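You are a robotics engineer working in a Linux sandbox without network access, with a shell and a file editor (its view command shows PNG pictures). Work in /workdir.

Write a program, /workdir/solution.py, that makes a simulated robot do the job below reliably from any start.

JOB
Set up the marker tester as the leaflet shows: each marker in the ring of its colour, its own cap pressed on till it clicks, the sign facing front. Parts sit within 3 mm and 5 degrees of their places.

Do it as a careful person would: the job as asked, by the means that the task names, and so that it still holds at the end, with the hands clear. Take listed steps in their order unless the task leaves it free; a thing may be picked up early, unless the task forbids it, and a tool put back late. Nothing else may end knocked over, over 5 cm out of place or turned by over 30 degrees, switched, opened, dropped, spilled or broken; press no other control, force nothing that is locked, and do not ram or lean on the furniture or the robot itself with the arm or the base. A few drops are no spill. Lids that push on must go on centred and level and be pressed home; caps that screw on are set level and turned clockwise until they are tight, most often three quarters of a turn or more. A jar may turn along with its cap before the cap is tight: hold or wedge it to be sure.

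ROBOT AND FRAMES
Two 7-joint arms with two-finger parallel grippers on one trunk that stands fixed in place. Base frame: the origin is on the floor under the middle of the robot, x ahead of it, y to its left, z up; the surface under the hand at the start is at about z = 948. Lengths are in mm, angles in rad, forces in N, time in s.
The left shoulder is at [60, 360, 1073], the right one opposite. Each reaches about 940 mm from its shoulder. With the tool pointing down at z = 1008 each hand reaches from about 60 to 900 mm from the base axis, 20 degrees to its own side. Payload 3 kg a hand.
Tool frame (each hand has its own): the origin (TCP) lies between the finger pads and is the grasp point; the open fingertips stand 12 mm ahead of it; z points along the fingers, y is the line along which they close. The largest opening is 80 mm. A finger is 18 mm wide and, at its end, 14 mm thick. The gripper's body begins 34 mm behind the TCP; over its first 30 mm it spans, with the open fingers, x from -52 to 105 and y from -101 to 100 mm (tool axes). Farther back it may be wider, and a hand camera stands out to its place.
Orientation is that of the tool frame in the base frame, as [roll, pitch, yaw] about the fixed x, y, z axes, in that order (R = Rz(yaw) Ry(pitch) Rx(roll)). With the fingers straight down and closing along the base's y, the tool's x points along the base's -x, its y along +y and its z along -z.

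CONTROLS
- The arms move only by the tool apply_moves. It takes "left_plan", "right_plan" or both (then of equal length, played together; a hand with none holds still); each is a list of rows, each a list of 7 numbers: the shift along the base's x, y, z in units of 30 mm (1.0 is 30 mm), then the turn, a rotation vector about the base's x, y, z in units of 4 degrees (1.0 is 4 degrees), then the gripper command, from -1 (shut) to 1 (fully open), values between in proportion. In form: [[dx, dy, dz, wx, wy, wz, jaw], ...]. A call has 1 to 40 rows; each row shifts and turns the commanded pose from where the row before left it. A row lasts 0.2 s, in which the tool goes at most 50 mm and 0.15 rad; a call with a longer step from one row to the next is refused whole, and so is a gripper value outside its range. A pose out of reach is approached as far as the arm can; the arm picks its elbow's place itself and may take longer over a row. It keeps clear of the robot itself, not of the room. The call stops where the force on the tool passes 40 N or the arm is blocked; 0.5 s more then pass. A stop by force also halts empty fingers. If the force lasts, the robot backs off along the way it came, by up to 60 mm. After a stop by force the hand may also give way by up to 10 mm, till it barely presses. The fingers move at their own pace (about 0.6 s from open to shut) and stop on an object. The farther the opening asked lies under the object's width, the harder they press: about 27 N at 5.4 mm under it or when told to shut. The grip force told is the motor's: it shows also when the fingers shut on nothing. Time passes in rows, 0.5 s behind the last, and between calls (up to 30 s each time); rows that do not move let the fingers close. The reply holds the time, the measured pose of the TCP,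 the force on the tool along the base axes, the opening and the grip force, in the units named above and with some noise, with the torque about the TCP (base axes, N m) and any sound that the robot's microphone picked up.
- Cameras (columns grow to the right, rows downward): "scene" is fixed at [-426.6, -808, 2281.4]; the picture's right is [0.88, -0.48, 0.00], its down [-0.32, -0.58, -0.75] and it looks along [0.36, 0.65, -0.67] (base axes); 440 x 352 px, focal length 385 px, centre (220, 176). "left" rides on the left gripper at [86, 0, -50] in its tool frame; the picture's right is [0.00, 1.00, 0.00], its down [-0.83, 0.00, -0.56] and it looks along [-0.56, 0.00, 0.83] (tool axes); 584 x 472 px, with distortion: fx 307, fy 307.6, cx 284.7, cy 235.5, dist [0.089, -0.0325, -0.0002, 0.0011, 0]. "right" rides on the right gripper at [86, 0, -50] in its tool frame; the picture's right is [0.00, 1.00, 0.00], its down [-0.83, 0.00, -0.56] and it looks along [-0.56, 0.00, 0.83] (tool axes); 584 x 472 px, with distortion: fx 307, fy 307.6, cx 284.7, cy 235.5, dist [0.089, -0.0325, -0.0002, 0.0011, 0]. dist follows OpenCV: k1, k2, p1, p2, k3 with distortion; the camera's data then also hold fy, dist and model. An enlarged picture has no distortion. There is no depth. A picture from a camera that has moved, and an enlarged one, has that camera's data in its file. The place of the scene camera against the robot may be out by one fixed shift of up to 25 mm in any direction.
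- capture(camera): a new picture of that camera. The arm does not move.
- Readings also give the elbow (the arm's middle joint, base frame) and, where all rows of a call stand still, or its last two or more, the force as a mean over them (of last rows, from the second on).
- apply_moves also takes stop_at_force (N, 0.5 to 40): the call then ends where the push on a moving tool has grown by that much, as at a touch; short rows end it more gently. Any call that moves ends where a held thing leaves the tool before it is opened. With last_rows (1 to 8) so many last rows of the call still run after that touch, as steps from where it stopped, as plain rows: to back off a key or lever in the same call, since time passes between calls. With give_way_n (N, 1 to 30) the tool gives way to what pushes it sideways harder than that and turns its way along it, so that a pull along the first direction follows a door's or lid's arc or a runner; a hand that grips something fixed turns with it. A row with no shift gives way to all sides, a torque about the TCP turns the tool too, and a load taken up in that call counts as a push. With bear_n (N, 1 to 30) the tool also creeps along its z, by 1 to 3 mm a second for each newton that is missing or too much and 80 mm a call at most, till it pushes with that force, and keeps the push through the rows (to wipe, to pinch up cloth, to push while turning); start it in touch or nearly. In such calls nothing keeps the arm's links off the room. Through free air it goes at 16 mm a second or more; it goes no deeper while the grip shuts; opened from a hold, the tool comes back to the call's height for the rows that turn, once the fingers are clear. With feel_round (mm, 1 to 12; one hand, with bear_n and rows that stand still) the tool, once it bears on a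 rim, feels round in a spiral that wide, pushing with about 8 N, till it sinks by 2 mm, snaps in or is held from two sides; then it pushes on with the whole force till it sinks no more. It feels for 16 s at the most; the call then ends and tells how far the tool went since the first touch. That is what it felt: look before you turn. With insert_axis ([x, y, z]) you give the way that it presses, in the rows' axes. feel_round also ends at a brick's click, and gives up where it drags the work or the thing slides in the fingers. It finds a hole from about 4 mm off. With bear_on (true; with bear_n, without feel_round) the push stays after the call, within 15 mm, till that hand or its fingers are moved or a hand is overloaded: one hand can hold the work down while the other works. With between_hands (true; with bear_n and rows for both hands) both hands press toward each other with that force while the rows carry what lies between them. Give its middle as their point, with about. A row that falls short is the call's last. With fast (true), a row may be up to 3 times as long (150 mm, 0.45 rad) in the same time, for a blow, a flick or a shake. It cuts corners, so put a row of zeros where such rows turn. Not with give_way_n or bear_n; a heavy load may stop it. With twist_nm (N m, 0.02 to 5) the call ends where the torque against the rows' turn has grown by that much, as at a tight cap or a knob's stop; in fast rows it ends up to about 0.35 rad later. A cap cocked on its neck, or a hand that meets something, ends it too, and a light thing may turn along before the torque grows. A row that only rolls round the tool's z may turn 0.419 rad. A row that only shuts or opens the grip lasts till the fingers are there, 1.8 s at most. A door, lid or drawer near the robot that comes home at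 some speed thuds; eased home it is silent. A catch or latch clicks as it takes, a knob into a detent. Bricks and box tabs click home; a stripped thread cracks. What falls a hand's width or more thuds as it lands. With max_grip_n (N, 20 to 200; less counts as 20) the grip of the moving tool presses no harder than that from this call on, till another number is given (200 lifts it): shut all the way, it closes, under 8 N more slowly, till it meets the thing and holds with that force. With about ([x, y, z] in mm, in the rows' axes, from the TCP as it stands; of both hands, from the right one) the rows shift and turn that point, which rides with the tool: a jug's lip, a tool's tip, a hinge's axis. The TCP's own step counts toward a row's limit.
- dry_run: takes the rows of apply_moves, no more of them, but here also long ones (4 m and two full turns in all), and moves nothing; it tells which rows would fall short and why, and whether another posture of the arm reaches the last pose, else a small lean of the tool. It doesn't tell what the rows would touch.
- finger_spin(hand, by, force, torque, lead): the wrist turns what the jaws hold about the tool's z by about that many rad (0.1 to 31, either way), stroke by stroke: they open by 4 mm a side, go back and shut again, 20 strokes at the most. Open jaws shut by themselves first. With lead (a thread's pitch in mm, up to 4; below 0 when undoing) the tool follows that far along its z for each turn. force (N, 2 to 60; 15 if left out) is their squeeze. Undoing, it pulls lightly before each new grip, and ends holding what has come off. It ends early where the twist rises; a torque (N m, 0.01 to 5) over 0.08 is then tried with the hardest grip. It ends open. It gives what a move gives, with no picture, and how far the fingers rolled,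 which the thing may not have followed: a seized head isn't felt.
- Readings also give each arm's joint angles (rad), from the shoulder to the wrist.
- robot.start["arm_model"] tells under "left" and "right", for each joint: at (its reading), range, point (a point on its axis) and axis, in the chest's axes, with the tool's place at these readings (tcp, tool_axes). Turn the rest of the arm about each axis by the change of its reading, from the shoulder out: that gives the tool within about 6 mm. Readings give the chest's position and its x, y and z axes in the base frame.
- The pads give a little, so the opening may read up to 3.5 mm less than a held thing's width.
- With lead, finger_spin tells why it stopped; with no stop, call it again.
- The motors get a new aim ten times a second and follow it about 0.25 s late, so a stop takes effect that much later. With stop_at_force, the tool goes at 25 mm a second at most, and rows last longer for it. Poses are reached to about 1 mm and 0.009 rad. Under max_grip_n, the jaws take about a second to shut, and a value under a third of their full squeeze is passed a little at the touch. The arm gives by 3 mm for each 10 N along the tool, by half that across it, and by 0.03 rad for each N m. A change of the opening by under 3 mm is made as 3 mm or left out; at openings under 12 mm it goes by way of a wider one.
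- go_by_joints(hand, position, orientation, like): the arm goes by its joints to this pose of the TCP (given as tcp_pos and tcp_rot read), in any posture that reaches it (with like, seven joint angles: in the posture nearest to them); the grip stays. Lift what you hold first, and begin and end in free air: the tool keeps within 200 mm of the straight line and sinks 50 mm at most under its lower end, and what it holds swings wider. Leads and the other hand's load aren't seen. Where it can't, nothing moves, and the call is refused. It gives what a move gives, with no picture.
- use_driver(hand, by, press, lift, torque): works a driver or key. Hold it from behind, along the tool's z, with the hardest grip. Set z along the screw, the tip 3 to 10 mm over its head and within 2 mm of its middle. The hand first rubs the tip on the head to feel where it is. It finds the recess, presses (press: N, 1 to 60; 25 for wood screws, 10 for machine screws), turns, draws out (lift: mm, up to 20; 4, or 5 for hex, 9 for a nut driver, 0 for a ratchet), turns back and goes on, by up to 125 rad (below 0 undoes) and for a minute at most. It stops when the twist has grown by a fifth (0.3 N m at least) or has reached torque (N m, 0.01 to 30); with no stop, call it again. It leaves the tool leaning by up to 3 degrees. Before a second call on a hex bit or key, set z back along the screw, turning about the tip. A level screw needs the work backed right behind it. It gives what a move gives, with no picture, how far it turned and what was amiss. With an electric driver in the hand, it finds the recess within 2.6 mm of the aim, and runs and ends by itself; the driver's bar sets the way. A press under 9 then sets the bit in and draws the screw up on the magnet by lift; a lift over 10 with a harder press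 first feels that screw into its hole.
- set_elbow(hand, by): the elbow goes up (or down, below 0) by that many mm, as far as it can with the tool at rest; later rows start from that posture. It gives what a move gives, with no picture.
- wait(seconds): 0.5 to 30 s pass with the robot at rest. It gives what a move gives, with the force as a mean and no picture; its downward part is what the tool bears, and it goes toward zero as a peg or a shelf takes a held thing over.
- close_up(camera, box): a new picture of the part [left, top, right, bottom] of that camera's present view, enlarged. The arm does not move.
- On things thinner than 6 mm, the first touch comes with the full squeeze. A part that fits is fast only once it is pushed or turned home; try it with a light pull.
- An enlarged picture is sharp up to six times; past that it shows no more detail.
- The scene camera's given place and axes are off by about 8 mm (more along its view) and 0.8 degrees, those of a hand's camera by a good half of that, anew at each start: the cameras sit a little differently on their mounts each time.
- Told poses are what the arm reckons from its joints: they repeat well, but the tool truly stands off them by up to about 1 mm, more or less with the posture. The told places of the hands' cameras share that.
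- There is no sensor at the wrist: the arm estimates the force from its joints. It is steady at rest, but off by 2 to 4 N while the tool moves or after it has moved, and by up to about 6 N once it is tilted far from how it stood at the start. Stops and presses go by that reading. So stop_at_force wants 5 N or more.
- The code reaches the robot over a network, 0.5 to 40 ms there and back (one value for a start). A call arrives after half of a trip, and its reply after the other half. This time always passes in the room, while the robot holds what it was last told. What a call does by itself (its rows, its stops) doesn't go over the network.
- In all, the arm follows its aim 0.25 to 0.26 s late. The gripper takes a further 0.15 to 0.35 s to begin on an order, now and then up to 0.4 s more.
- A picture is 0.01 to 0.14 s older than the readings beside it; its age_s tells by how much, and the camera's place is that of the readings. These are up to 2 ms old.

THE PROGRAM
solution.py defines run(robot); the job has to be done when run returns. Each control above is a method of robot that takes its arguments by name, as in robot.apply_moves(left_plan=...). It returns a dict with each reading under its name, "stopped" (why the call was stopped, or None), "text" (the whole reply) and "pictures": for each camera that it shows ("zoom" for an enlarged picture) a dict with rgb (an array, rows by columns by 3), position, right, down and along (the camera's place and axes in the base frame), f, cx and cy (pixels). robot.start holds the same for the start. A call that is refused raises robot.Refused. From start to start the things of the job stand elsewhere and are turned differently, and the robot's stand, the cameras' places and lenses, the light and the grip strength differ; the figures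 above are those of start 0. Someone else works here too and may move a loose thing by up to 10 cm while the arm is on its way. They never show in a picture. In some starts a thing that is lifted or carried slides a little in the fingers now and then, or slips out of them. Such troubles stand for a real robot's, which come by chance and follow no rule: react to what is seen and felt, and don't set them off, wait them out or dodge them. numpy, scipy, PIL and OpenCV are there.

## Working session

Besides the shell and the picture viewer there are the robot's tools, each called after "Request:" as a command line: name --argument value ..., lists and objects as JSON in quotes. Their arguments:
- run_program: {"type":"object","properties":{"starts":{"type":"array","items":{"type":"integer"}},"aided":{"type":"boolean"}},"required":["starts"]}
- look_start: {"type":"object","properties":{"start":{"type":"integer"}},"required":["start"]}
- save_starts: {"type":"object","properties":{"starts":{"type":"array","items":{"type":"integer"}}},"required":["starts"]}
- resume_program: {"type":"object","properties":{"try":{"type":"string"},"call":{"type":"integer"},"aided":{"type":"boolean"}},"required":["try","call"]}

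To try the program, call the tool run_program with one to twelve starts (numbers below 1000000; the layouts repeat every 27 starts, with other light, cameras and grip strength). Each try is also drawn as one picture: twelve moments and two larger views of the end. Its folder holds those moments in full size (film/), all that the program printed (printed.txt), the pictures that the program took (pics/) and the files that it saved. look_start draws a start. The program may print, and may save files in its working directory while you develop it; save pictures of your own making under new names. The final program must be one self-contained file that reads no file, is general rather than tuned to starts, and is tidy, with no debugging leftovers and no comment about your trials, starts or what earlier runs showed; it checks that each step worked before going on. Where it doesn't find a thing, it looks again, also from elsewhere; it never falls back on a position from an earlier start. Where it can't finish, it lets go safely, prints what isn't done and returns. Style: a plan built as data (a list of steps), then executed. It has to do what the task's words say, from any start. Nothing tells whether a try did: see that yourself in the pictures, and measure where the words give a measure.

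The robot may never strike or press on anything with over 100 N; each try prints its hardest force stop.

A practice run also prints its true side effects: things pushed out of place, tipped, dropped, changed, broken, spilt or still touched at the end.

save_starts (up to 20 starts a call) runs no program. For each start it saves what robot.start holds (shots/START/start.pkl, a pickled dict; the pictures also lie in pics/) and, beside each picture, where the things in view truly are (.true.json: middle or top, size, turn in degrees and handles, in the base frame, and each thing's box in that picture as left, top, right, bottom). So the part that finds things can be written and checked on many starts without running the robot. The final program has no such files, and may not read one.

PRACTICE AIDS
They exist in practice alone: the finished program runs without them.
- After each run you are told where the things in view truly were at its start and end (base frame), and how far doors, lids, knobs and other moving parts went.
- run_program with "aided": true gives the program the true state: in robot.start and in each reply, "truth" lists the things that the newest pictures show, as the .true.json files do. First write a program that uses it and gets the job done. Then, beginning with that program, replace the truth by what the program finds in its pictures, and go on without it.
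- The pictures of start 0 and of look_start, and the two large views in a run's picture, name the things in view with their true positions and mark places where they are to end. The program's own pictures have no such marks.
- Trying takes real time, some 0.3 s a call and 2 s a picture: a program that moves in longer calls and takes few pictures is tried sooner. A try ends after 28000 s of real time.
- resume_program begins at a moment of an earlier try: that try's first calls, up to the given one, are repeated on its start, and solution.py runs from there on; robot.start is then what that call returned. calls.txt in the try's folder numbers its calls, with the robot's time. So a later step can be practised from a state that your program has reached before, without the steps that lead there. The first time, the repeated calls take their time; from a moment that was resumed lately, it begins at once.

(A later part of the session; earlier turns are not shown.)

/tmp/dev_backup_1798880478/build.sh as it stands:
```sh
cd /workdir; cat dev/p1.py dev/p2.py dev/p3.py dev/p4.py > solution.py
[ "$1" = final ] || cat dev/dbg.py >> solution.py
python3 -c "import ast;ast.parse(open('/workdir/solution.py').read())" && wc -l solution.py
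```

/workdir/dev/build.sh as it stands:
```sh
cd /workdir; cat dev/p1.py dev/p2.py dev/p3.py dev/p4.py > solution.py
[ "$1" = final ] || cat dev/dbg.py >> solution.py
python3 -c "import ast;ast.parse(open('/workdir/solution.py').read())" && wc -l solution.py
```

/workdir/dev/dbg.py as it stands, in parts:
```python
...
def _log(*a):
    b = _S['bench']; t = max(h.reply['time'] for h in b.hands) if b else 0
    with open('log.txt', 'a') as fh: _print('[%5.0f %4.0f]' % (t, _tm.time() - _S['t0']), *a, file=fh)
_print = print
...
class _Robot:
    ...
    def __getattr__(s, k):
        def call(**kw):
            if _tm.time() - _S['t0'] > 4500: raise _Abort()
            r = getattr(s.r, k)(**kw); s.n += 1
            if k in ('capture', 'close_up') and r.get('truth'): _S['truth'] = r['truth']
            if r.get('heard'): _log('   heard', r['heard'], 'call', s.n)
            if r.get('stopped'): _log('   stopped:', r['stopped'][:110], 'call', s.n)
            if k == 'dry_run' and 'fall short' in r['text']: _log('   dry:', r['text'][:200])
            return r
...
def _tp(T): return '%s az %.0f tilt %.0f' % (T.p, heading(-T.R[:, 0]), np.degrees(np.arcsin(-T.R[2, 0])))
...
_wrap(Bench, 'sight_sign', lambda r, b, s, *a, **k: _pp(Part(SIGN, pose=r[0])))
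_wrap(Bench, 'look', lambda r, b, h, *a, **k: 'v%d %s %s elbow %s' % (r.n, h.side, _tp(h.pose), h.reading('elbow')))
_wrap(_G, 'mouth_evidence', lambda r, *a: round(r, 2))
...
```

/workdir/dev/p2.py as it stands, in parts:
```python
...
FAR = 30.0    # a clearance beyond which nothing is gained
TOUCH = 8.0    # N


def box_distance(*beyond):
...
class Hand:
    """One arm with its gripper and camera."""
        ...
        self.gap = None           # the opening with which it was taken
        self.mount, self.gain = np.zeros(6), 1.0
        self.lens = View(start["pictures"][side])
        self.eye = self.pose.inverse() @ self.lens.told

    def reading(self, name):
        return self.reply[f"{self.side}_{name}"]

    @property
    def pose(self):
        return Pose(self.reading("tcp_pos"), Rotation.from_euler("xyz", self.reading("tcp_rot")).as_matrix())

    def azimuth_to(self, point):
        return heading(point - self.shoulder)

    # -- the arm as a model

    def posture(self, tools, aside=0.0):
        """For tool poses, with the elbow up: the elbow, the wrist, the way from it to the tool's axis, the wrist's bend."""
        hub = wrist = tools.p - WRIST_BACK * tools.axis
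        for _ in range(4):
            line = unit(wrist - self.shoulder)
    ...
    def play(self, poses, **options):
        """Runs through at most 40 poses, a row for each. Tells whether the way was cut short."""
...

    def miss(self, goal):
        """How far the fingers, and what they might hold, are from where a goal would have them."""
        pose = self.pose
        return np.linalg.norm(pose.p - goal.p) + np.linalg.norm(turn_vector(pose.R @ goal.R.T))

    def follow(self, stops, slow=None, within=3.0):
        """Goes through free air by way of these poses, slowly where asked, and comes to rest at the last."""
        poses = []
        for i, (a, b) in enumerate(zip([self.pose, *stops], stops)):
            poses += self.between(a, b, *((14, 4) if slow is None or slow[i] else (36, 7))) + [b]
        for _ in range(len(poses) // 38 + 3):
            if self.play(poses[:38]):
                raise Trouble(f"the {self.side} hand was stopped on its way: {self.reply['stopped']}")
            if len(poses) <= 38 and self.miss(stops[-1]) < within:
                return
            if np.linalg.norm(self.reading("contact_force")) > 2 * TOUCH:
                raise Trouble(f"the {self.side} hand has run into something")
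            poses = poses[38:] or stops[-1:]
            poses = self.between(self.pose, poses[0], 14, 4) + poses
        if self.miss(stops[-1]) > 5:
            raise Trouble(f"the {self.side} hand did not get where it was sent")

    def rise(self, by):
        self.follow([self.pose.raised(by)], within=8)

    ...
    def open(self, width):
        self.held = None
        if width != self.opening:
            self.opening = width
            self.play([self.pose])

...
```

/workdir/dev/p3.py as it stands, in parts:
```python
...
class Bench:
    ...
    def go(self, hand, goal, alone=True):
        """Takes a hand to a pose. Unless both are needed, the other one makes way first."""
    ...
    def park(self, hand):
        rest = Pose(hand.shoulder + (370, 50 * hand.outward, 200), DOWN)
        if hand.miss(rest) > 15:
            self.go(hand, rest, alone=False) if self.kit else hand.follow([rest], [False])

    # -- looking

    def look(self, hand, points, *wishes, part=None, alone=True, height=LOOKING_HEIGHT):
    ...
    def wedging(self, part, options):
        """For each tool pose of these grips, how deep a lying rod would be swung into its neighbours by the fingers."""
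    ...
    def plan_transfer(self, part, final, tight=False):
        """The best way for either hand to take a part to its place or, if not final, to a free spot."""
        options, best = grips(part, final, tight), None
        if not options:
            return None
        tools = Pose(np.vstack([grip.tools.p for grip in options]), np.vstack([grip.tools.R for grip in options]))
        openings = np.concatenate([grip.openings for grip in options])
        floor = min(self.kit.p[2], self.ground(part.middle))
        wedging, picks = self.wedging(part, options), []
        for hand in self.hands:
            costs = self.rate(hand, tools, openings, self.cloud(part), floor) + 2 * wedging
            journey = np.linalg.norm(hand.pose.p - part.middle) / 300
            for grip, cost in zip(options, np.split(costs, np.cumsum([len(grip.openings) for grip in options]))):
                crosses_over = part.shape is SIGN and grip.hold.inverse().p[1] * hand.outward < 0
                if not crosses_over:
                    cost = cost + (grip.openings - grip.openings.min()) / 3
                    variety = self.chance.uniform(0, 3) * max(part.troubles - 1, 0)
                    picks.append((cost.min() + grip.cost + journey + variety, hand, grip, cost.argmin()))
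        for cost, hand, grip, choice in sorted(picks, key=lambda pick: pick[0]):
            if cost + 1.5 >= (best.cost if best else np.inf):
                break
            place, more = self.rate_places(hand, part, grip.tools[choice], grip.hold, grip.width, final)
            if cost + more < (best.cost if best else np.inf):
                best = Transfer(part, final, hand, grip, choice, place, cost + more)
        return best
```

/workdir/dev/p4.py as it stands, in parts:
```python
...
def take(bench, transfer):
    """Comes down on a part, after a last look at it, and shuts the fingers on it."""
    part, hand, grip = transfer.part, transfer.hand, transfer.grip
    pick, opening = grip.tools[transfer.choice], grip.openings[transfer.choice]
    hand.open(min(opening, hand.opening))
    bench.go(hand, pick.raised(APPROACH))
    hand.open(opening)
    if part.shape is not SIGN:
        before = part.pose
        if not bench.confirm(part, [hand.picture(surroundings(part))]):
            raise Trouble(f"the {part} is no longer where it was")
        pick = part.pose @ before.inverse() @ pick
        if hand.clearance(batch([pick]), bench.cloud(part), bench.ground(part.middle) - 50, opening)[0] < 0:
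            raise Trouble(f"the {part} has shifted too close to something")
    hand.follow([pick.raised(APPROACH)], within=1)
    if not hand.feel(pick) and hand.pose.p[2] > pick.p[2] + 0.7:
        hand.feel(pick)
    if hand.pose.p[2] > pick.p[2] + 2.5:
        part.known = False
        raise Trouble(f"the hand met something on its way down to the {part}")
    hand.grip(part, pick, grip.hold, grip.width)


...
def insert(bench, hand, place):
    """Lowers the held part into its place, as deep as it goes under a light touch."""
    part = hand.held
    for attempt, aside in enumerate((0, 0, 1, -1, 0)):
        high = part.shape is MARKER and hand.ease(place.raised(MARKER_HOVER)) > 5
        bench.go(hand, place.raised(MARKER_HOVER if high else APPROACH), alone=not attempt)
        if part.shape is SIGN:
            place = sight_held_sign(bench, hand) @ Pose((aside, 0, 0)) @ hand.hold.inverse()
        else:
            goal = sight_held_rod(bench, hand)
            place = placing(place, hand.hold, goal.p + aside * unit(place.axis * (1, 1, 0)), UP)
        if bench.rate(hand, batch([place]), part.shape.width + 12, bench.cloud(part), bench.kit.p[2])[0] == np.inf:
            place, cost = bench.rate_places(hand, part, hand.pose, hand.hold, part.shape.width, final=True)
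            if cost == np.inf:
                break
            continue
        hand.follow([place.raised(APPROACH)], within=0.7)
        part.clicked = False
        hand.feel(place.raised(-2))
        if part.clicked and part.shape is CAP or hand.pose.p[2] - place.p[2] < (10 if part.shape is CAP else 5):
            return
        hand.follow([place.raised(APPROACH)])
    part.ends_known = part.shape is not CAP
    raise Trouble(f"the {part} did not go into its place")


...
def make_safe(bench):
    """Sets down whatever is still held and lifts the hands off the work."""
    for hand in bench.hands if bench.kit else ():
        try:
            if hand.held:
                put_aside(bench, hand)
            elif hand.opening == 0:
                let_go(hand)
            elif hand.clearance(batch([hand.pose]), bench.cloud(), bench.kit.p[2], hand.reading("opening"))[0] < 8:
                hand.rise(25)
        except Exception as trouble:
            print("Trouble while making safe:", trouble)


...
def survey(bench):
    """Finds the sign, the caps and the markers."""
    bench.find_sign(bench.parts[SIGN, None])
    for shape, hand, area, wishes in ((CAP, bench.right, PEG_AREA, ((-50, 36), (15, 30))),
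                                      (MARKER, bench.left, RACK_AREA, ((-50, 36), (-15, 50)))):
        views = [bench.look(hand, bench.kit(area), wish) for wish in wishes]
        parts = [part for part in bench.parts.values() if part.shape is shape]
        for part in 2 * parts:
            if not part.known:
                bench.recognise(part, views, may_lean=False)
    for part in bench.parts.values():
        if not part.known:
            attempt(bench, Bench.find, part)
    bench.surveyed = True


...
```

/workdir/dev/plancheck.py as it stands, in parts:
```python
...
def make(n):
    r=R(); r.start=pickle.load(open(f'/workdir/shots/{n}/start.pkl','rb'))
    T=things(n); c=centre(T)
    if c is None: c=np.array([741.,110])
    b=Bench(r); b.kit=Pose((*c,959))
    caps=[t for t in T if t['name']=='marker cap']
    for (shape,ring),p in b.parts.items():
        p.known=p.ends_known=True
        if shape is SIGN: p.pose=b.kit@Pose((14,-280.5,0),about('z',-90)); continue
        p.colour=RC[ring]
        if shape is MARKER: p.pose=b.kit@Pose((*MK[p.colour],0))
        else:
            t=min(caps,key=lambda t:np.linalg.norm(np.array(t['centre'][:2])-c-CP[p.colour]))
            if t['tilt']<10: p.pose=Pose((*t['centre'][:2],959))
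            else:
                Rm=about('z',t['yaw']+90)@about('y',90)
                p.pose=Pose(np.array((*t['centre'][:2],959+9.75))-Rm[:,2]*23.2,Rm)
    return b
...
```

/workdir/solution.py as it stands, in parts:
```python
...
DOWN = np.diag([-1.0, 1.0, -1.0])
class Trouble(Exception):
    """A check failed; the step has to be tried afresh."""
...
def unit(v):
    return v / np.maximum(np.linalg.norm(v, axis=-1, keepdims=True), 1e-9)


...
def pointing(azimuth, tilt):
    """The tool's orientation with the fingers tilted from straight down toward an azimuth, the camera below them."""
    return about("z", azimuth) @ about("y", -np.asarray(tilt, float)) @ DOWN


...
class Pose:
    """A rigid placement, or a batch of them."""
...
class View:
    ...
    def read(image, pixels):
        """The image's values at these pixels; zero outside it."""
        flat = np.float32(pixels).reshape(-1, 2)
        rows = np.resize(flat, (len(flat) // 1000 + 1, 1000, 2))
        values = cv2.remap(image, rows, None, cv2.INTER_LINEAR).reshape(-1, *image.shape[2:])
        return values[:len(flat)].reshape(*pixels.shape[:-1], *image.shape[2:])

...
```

```bash
cd /workdir; grep -n "==\|red cap" /tmp/new.txt; python3 dev/plancheck.py $(seq 0 26) > /tmp/new_all.txt; grep -c NONE /tmp/new_all.txt; awk '/==/{L=$3} {for(i=1;i<=NF;i++) if($i ~ /^cost/){c=substr($i,5); if(c=="") c=$(i+1); if(c+0>20) print L,$0}}' /tmp/new_all.txt
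```

```text
1:== layout 0 [741.  60. 959.]
16:red cap        lie relay right cost 28.0 o27 h  5 | az -90 tilt 29 ease 10 room 4.0 | az -19 tilt 29 ease 60 room 9.0 1.2s
17:red cap        lie final left  cost  9.2 o27 h 36 | az 159 tilt-45 ease 40 room 8.0 | az -20 tilt 44 ease114 room 9.7 0.4s
19:== layout 2 [741.  10. 959.]
33:red cap        up  final right cost 16.9 o31 h 34 | az -59 tilt 40 ease 42 room 4.4 | az -19 tilt 39 ease 61 room 9.3 0.6s
35:== layout 5 [741. 110. 959.]
49:red cap        lie relay right cost 51.1 o48 h 23 | az -90 tilt 23 ease  3 room 4.5 | az -10 tilt 19 ease 62 room 8.1 0.8s
50:red cap        lie final left  cost  9.0 o27 h 36 | az 170 tilt-39 ease 42 room 8.0 | az -19 tilt 49 ease116 room 9.7 0.4s
52:== layout 8 [741.  60. 959.]
67:red cap        lie relay right cost 42.3 o48 h 23 | az 125 tilt-43 ease 79 room 2.2 | az 155 tilt-39 ease 87 room 8.1 0.7s
68:red cap        lie final left  cost  9.2 o27 h 36 | az 159 tilt-44 ease 40 room 8.0 | az -20 tilt 45 ease114 room 9.7 0.4s
70:== layout 13 [741. 160. 959.]
85:red cap        up  final left  cost 14.1 o31 h 38 | az -59 tilt 40 ease 61 room 4.5 | az -29 tilt 39 ease132 room10.4 0.8s
189
0 red cap        lie relay right cost 28.0 o27 h  5 | az -90 tilt 29 ease 10 room 4.0 | az -19 tilt 29 ease 60 room 9.0 1.4s
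1 blue cap       lie relay left  cost 28.6 o30 h  5 | az 145 tilt -8 ease 23 room 2.3 | az -14 tilt -9 ease 96 room 7.5 1.5s
1 red cap        lie relay left  cost 31.4 o30 h 18 | az -75 tilt 28 ease 40 room 3.7 | az -15 tilt 29 ease106 room 7.5 1.2s
5 blue cap       lie relay right cost 33.0 o63 h 23 | az -25 tilt 10 ease  4 room 4.5 | az  74 tilt  9 ease111 room 8.0 1.0s
5 red cap        lie relay right cost 51.1 o48 h 23 | az -90 tilt 23 ease  3 room 4.5 | az -10 tilt 19 ease 62 room 8.1 0.7s
7 blue cap       lie relay right cost 23.0 o54 h 23 | az  49 tilt -9 ease  3 room 5.2 | az  69 tilt-10 ease 77 room 8.0 2.2s
8 red cap        lie relay right cost 42.3 o48 h 23 | az 125 tilt-43 ease 79 room 2.2 | az 155 tilt-39 ease 87 room 8.1 0.7s
9 blue cap       lie relay right cost 23.7 o48 h 23 | az 139 tilt  0 ease 33 room 4.8 | az 158 tilt  0 ease 86 room 7.5 2.3s
10 blue cap       lie relay right cost 20.7 o58 h 23 | az 126 tilt-19 ease 47 room 5.2 | az-133 tilt-19 ease 19 room 8.0 1.6s
12 red cap        lie relay right cost 20.5 o54 h 23 | az -72 tilt  0 ease 28 room 4.0 | az  66 tilt  0 ease108 room10.0 1.0s
13 blue cap       lie relay left  cost 29.0 o63 h 23 | az 140 tilt-10 ease  6 room 2.7 | az -99 tilt -9 ease107 room10.0 1.4s
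17 blue cap       lie relay right cost 21.6 o27 h 27 | az 137 tilt  9 ease 14 room 3.7 | az 167 tilt  9 ease 78 room 7.5 1.4s
```

```bash
cd /workdir; grep NONE /tmp/new_all.txt | sort | uniq -c | sort -rn | head; grep -n "==" /tmp/new_all.txt | wc -l; sed -n 35,52p /tmp/new.txt; diff dev/p2.py dev/bak022/p2.py | head -60
```

```text
     27 sign           up  final NONE 0.0s
     27 red marker     up  final NONE 0.0s
     27 purple marker  up  final NONE 0.0s
     27 orange marker  up  final NONE 0.0s
     27 green marker   up  final NONE 0.0s
     27 blue marker    up  final NONE 0.0s
     27 black marker   up  final NONE 0.0s
27
== layout 5 [741. 110. 959.]
blue marker    up  final NONE 0.0s
black marker   up  final NONE 0.0s
purple marker  up  final NONE 0.0s
purple cap     up  final right cost  7.9 o31 h 38 | az   9 tilt 35 ease101 room14.6 | az  29 tilt 34 ease 44 room11.7 0.4s
black cap      up  final left  cost  8.9 o31 h 39 | az -59 tilt 25 ease 64 room14.8 | az -49 tilt 24 ease 77 room12.5 0.2s
blue cap       lie relay right cost 33.0 o63 h 23 | az -25 tilt 10 ease  4 room 4.5 | az  74 tilt  9 ease111 room 8.0 0.9s
blue cap       lie final left  cost  9.1 o27 h 36 | az 164 tilt-40 ease 40 room 8.0 | az -16 tilt 49 ease115 room 9.7 0.4s
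orange marker  up  final NONE 0.0s
red marker     up  final NONE 0.0s
green marker   up  final NONE 0.0s
orange cap     up  final right cost  7.6 o31 h 38 | az  19 tilt 34 ease106 room13.7 | az  29 tilt 34 ease 86 room11.7 0.4s
green cap      up  relay right cost 10.2 o31 h 39 | az  50 tilt  0 ease 55 room17.4 | az  30 tilt  0 ease101 room30.0 1.9s
green cap      up  final right cost  6.4 o31 h 38 | az  39 tilt 29 ease119 room29.1 | az  39 tilt 29 ease 97 room12.0 0.5s
red cap        lie relay right cost 51.1 o48 h 23 | az -90 tilt 23 ease  3 room 4.5 | az -10 tilt 19 ease 62 room 8.1 0.8s
red cap        lie final left  cost  9.0 o27 h 36 | az 170 tilt-39 ease 42 room 8.0 | az -19 tilt 49 ease116 room 9.7 0.4s
sign           up  final NONE 0.0s
== layout 8 [741.  60. 959.]
6d5
< ELBOW_PLAY = 0.27    # how far, as a slope, a raised elbow may still be to either side of its highest place
59d57
<         self.home_joints = self.reading("joint angles")
80c78
<     def posture(self, tools, aside=0.0):
---
>     def posture(self, tools):
85c83
<             upward = unit(UP - line * line[..., 2:] + aside * np.cross(UP, line))
---
>             upward = unit(UP - line * line[..., 2:])
116c114
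<         tall = cloud[cloud[:, 2] > floor + 50]
---
>         tall = cloud[cloud[:, 2] > floor + 50][::2]
128,135c126,130
<         for aside in (-ELBOW_PLAY, ELBOW_PLAY):
<             elbow, wrist, ahead, _ = self.posture(tools, aside)
<             inward = self.outward * np.cross(tools.axis, ahead)
<             for end, radius in ((wrist + 78 * inward, 54), (wrist + 80 * ahead, 48), (elbow, 58)):
<                 low = np.minimum(wrist[:, 2], end[:, 2])
<                 rows = np.nonzero(low - radius - least < tall[:, 2].max(initial=0))[0]
<                 least[rows] = np.minimum(least[rows], segment_distance(tall, wrist[rows], end[rows]) - radius)
<                 least = np.minimum(least, low - floor - radius)
---
>         elbow, wrist, ahead, _ = self.posture(tools)
>         inward = self.outward * np.cross(tools.axis, ahead)
>         for end, radius in ((wrist + 78 * inward, 54), (wrist + 80 * ahead, 48), (elbow, 58)):
>             above = np.minimum(wrist[:, 2], end[:, 2]) - floor
>             least = np.minimum(least, np.minimum(segment_distance(tall, wrist, end), above) - radius)
```

```bash
cd /workdir; sed -i 's/b=Bench(r); b.kit=Pose((\*c,959))/b=Bench(r); b.kit=Pose((*c,959)); b.surveyed=True/' dev/plancheck.py; sed "s#/workdir/dev/p\([123]\)#/workdir/dev/bak022/p\1#g" dev/plancheck.py > /tmp/old/plancheck.py; export OMP_NUM_THREADS=1 OPENBLAS_NUM_THREADS=1; (python3 dev/plancheck.py $(seq 0 26) > /tmp/new_all.txt & python3 /tmp/old/plancheck.py $(seq 0 26) > /tmp/old_all.txt; wait); for f in old new; do echo $f; grep -c NONE /tmp/${f}_all.txt; awk '/==/{L=$3} {for(i=1;i<=NF;i++) if($i ~ /^cost/){c=substr($i,5); if(c=="") c=$(i+1); if(c+0>20) print L,$0}}' /tmp/${f}_all.txt; done; grep sign /tmp/new_all.txt
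```

```text
old
0
0 red cap        lie relay right cost 24.3 o30 h 41 | az -80 tilt  0 ease 17 room 5.7 | az -10 tilt  0 ease 60 room 7.5 2.2s
1 blue cap       lie relay left  cost 27.8 o30 h  5 | az 164 tilt-10 ease 39 room 2.2 | az  -5 tilt -9 ease 98 room 7.5 1.7s
1 red cap        lie relay left  cost 24.9 o30 h 14 | az -72 tilt 30 ease 27 room 5.9 | az  -1 tilt 29 ease104 room 9.0 1.5s
5 blue cap       lie relay right cost 33.0 o63 h 23 | az -25 tilt 10 ease  4 room 4.5 | az  74 tilt  9 ease111 room 8.0 0.9s
5 red cap        lie relay right cost 37.6 o48 h 27 | az -89 tilt 13 ease  7 room 6.3 | az  -9 tilt  9 ease 54 room 8.1 0.8s
8 red cap        lie relay right cost 31.6 o30 h  5 | az -80 tilt 10 ease 19 room 2.3 | az  -9 tilt  9 ease 61 room 9.0 1.8s
9 blue cap       lie relay right cost 23.7 o48 h 23 | az 139 tilt  0 ease 33 room 4.8 | az 158 tilt  0 ease 86 room 7.5 2.6s
10 blue cap       lie relay right cost 20.7 o58 h 23 | az 126 tilt-19 ease 47 room 5.2 | az-133 tilt-19 ease 19 room 8.0 1.5s
12 red cap        lie relay right cost 20.5 o54 h 23 | az -72 tilt  0 ease 28 room 4.0 | az  66 tilt  0 ease108 room10.0 0.9s
13 blue cap       lie relay left  cost 29.0 o63 h 23 | az 140 tilt-10 ease  6 room 2.7 | az -99 tilt -9 ease107 room10.0 1.1s
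17 blue cap       lie relay right cost 21.6 o27 h 27 | az 137 tilt  9 ease 14 room 3.7 | az 167 tilt  9 ease 78 room 7.5 1.2s
new
0
0 red cap        lie relay right cost 24.4 o30 h 41 | az -80 tilt  0 ease 17 room 5.5 | az -10 tilt  0 ease 60 room 7.5 1.8s
1 blue cap       lie relay left  cost 27.8 o30 h  5 | az 164 tilt-10 ease 39 room 2.2 | az  -5 tilt -9 ease 98 room 7.5 1.9s
1 red cap        lie relay left  cost 24.9 o30 h 14 | az -72 tilt 30 ease 27 room 5.9 | az  -1 tilt 29 ease104 room 9.0 1.7s
5 blue cap       lie relay right cost 33.0 o63 h 23 | az -25 tilt 10 ease  4 room 4.5 | az  74 tilt  9 ease111 room 8.0 0.9s
5 red cap        lie relay right cost 37.6 o48 h 27 | az -89 tilt 13 ease  7 room 6.3 | az  -9 tilt  9 ease 54 room 8.1 0.8s
8 red cap        lie relay right cost 31.6 o30 h  5 | az -80 tilt 10 ease 19 room 2.3 | az  -9 tilt  9 ease 61 room 9.0 1.8s
9 blue cap       lie relay right cost 23.7 o48 h 23 | az 139 tilt  0 ease 33 room 4.8 | az 158 tilt  0 ease 86 room 7.5 2.6s
10 blue cap       lie relay right cost 20.7 o58 h 23 | az 126 tilt-19 ease 47 room 5.2 | az-133 tilt-19 ease 19 room 8.0 1.6s
12 red cap        lie relay right cost 20.5 o54 h 23 | az -72 tilt  0 ease 28 room 4.0 | az  66 tilt  0 ease108 room10.0 1.0s
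13 blue cap       lie relay left  cost 29.0 o63 h 23 | az 140 tilt-10 ease  6 room 2.7 | az -99 tilt -9 ease107 room10.0 1.2s
17 blue cap       lie relay right cost 21.6 o27 h 27 | az 137 tilt  9 ease 14 room 3.7 | az 167 tilt  9 ease 78 room 7.5 1.1s
sign           up  final right cost  9.7 o24 h163 | az   0 tilt 59 ease102 room30.0 | az  89 tilt 59 ease 20 room18.5 0.2s
sign           up  final right cost 13.6 o24 h162 | az   0 tilt 79 ease 94 room30.0 | az  89 tilt 79 ease 12 room21.2 0.1s
sign           up  final right cost  9.1 o24 h163 | az   0 tilt 55 ease106 room30.0 | az  89 tilt 55 ease 24 room18.2 0.2s
```

```bash
cd /workdir; cat > /tmp/sub.py <<'EOF'
def sub(f,pairs):
    s=open(f).read()
    for a,b in pairs:
        assert s.count(a)==1,(f,a,s.count(a))
        s=s.replace(a,b)
    open(f,'w').write(s)
EOF
cp /tmp/sub.py dev/sub.py; python3 - <<'EOF'
exec(open('/workdir/dev/sub.py').read())
sub('dev/p2.py',[
('''TOUCH = 8.0    # N
''','''TOUCH = 8.0    # N
STRETCH = 12    # rows of a route after which the elbow is looked after
'''),
('''    def azimuth_to(self, point):''','''    @property
    def wound_up(self):
        """Whether the two joints that turn the upper arm have drifted far against each other."""
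        return abs(np.subtract(self.reading("joint angles"), self.home_joints)[[0, 2]]).max() > 1.4

    def azimuth_to(self, point):'''),
('''    def miss(self, goal):''','''    def raise_elbow(self):
        """The elbow drifts aside as the arm moves, and the wrist with it. Routes are planned for its highest place."""
        if self.posture(self.pose)[0][2] - self.reading("elbow")[2] > 7:
            self.reply = self.robot.set_elbow(hand=self.side, by=200)

    def unwind(self):
        self.reply = self.robot.go_by_joints(hand=self.side, position=self.reading("tcp_pos"),
                                             orientation=self.reading("tcp_rot"), like=self.home_joints)

    def miss(self, goal):'''),
('''        for _ in range(len(poses) // 38 + 3):
            if self.play(poses[:38]):
                raise Trouble(f"the {self.side} hand was stopped on its way: {self.reply['stopped']}")
            if len(poses) <= 38 and self.miss(stops[-1]) < within:
                return
''','''        for _ in range(len(poses) // (STRETCH - 2) + 3):
            if self.play(poses[:STRETCH]):
                raise Trouble(f"the {self.side} hand was stopped on its way: {self.reply['stopped']}")
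            self.raise_elbow()
            if len(poses) <= STRETCH and self.miss(stops[-1]) < within:
                return
'''),
('''poses = poses[38:] or stops[-1:]''','''poses = poses[STRETCH:] or stops[-1:]'''),
])
sub('dev/p3.py',[
('''            self.go(hand, rest, alone=False) if self.kit else hand.follow([rest], [False])
''','''            self.go(hand, rest, alone=False) if self.kit else hand.follow([rest], [False])
        if hand.wound_up:
            hand.unwind()
'''),
('''            journey = np.linalg.norm(hand.pose.p - part.middle) / 300
''','''            journey = np.linalg.norm(hand.pose.p - part.middle) / 300 + self.chance.uniform(0, 4) * doubt
'''),
('''        wedging, picks = self.wedging(part, options), []
''','''        wedging, doubt, picks = self.wedging(part, options), max(part.troubles - 1, 0), []
'''),
('''                    variety = self.chance.uniform(0, 3) * max(part.troubles - 1, 0)
''','''                    variety = self.chance.uniform(0, 3) * doubt
'''),
])
sub('dev/p4.py',[
('''opening)[0] < 0:
''','''opening)[0] < -0.5:
'''),
('''goal.p + aside * unit(place.axis''','''goal.p + 2.5 * aside * unit(place.axis'''),
('''                hand.rise(25)
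''','''                hand.rise(25)
            if hand.wound_up:
                bench.park(hand)
'''),
('''((-50, 36), (-15, 50)))):''','''((-50, 36), (-15, 50), (30, 30)))):'''),
])
sub('dev/dbg.py',[
('''            if k == 'dry_run' and''','''            if k in ('set_elbow', 'go_by_joints'): _log('   ', k, kw['hand'], 'q', r[kw['hand'] + '_joint angles'], 'elbow', s.e.get(kw['hand']), '->', r[kw['hand'] + '_elbow'], 'tcp moved %.1f' % np.linalg.norm(np.subtract(r[kw['hand'] + '_tcp_pos'], s.p[kw['hand']])))
            for h in ('left', 'right'):
                if h + '_elbow' in r: s.e[h] = r[h + '_elbow']; s.p[h] = r[h + '_tcp_pos']
            if k == 'dry_run' and'''),
('''s.n = 0
''','''s.n = 0; s.e = {}; s.p = {}
'''),
('''elbow %s' % (r.n, h.side, _tp(h.pose), h.reading('elbow')))''','''elbow %s dz %.0f q %s' % (r.n, h.side, _tp(h.pose), h.reading('elbow'), h.posture(h.pose)[0][2] - h.reading('elbow')[2], h.reading('joint angles')[:3]))'''),
])
EOF
sh dev/build.sh; cp solution.py /tmp/dev_sol.py; cat >> solution.py <<'EOF'

def run(robot):
    robot = _Robot(robot); b = Bench(robot); h = b.left
    def show(t): _print(t, 't', h.reply['time'], 'p', h.pose.p, 'q', h.reading('joint angles'), 'dz %.0f' % (h.posture(h.pose)[0][2] - h.reading('elbow')[2]), h.wound_up, h.reply['stopped'], flush=True)
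    b.park(h); show('rest')
    Hand.raise_elbow, keep = (lambda s: None), Hand.raise_elbow
    h.follow([Pose((640, 330, 1270), DOWN)], [False]); show('out')
    h.reply = robot.set_elbow(hand='left', by=-120); show('low')
    for i in range(3):
        h.follow([Pose((430, 410, 1273), DOWN)], [False]); show('in')
        h.follow([Pose((640, 200, 1250), pointing(-40, 20))], [False]); show('out')
    h.follow([Pose((430, 410, 1273), DOWN)], [False]); show('in')
    h.unwind(); show('unwound'); _print(h.reply['text'][:900])
    h.unwind(); show('again')
    Hand.raise_elbow = keep
    h.follow([Pose((640, 330, 1270), DOWN)], [False]); show('out')
    h.reply = robot.set_elbow(hand='left', by=-120); show('low')
    h.raise_elbow(); show('raised')
    h.follow([Pose((430, 410, 1273), DOWN)], [False]); show('in')
EOF
```

```text
1718 solution.py
```

Request:
run_program --starts '[3]' --aided true

```text
start 3: the program ran to its end; ended at 43 s after 17 calls; force stops 0; side effects: none; picture: runs/025_start3/film.png
truly, at the start (base frame, mm): tester marker middle [790.0, 285.0, 1022.0], turned -90.0 degrees; tester marker middle [720.0, 285.0, 1022.0], turned -90.0 degrees; tester marker middle [790.0, 345.0, 1022.0], turned -90.0 degrees; tester marker middle [650.0, 285.0, 1022.0], turned -90.0 degrees; tester marker middle [720.0, 345.0, 1022.0], turned -90.0 degrees; tester marker middle [650.0, 345.0, 1022.0], turned -90.0 degrees; marker sign middle [755.0, -172.0, 1046.0], turned 180.0 degrees; marker cap middle [790.0, -105.0, 982.0], turned -90.0 degrees; marker cap middle [650.0, -45.0, 982.0], turned -90.0 degrees; marker cap middle [720.0, -45.0, 982.0], turned -90.0 degrees; marker cap middle [790.0, -45.0, 982.0], turned -90.0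 degrees; marker cap middle [650.0, -105.0, 982.0], turned -90.0 degrees; marker cap middle [720.0, -105.0, 982.0], turned -90.0 degrees
truly, at the end (base frame, mm): tester marker middle [790.0, 285.0, 1022.0], turned -90.0 degrees; tester marker middle [720.0, 285.0, 1022.0], turned -90.0 degrees; tester marker middle [790.0, 345.0, 1022.0], turned -90.0 degrees; tester marker middle [650.0, 285.0, 1022.0], turned -90.0 degrees; tester marker middle [720.0, 345.0, 1022.0], turned -90.0 degrees; tester marker middle [650.0, 345.0, 1022.0], turned -90.0 degrees; marker sign middle [755.0, -172.0, 1046.0], turned 180.0 degrees; marker cap middle [790.0, -105.0, 982.0], turned -90.0 degrees; marker cap middle [650.0, -45.0, 982.0], turned -90.0 degrees; marker cap middle [720.0, -45.0, 982.0], turned -90.0 degrees; marker cap middle [790.0, -45.0, 982.0], turned -90.0 degrees; marker cap middle [650.0, -105.0, 982.0], turned -90.0 degrees; marker cap middle [720.0, -105.0, 982.0], turned -90.0 degrees; kitchen scale tare button middle [619.0, 580.0, 967.0], slid to -0.0 (shut 0.0, open 2.0)
truly, parts that move: kitchen scale tare button slides from 0 (shut) to 2 (open) mm: -0 at the start, -0 to -0 on the way, -0 at the end
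rest t 1.8 p [ 429.6  410.2 1272.1] q [0.019, -0.559, -0.108, 2.094, -0.056, 1.602, -0.075] dz 1 False None
out t 4.0 p [ 640.6  329.7 1270.1] q [0.079, 0.098, -0.03, 1.433, 0.003, 1.611, 0.049] dz 0 False None
low t 7.1 p [ 640.6  330.  1270.7] q [1.086, 0.951, -1.932, 1.356, 0.986, 1.986, -0.515] dz 99 True None
in t 9.2 p [ 429.8  409.5 1272.5] q [1.477, 1.115, -2.4, 2.016, 0.728, 1.99, -0.934] dz 118 True None
out t 11.8 p [ 640.4  199.6 1250.1] q [1.468, 1.007, -2.004, 1.682, 1.243, 1.714, -1.068] dz 122 True None
in t 14.3 p [ 429.3  410.6 1272.1] q [1.478, 1.115, -2.403, 2.023, 0.731, 1.986, -0.942] dz 117 True None
out t 16.8 p [ 640.9  199.5 1250. ] q [1.473, 0.998, -2.0, 1.686, 1.243, 1.705, -1.065] dz 120 True None
in t 19.3 p [ 429.4  410.9 1273.3] q [1.47, 1.117, -2.4, 2.012, 0.724, 1.991, -0.941] dz 119 True None
out t 21.8 p [ 641.2  199.9 1250.2] q [1.47, 1.002, -2.002, 1.682, 1.244, 1.709, -1.066] dz 121 True None
in t 24.3 p [ 428.6  409.4 1272.8] q [1.482, 1.119, -2.403, 2.021, 0.724, 1.984, -0.934] dz 118 True None
unwound t 30.7 p [ 429.2  409.4 1273.1] q [0.014, -0.562, -0.098, 2.096, -0.063, 1.602, -0.07] dz 1 False None
time: 30.7
left_tcp_pos: [429.2, 409.4, 1273.1]
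left_tcp_rot: [3.131, 0.002, -3.14]
left_contact_force: [-0.6, -0.3, -0.4]
left_moment: [-0.13, -0.05, 0.05]
left_opening: 80.2
left_grip_force: 0.0
left_joint angles: [0.014, -0.562, -0.098, 2.096, -0.063, 1.602, -0.07]
left_elbow: [-39.0, 369.1, 1383.9]
right_tcp_pos: [500.9, -143.2, 1314.4]
right_tcp_rot: [3.138, 0.0, 3.14]
right_contact_force: [-0.1, -0.2, -0.1]
right_moment: [0.15, 0.01, 0.01]
right_opening: 80.2
right_grip_force: 0.0
right_joint angles: [0.326, -0.166, 0.113, 1.628, 0.021, 1.676, 0.443]
right_elbow: [84.1, -342.0, 1398.0]
chest position: [0.1, -0.0, 1072.8]
chest axes: [[1.0, 0.0001, -0.0001], [-0.0001, 1.0, 0.0001], [0.0001, -0.0001, 1.0]]
again t 31.5 p [ 429.   409.5 1273.2] q [0.014, -0.562, -0.099, 2.094, -0.063, 1.604, -0.07] dz 1 False None
out t 33.7 p [ 639.6  329.6 1269.3] q [0.073, 0.096, -0.021, 1.436, -0.002, 1.611, 0.054] dz -0 False None
low t 36.9 p [ 640.2  329.  1269.2] q [1.093, 0.949, -1.93, 1.361, 0.979, 1.983, -0.511] dz 99 True None
raised t 38.8 p [ 639.7  329.5 1269.3] q [1.037, 0.194, -1.115, 1.433, 0.173, 1.623, -0.059] dz 3 False None
in t 42.6 p [ 429.5  409.8 1273.6] q [0.262, -0.583, -0.274, 2.087, -0.15, 1.621, 0.026] dz 4 False None
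```

```bash
cd /workdir; sh dev/build.sh
```

```text
1718 solution.py
```

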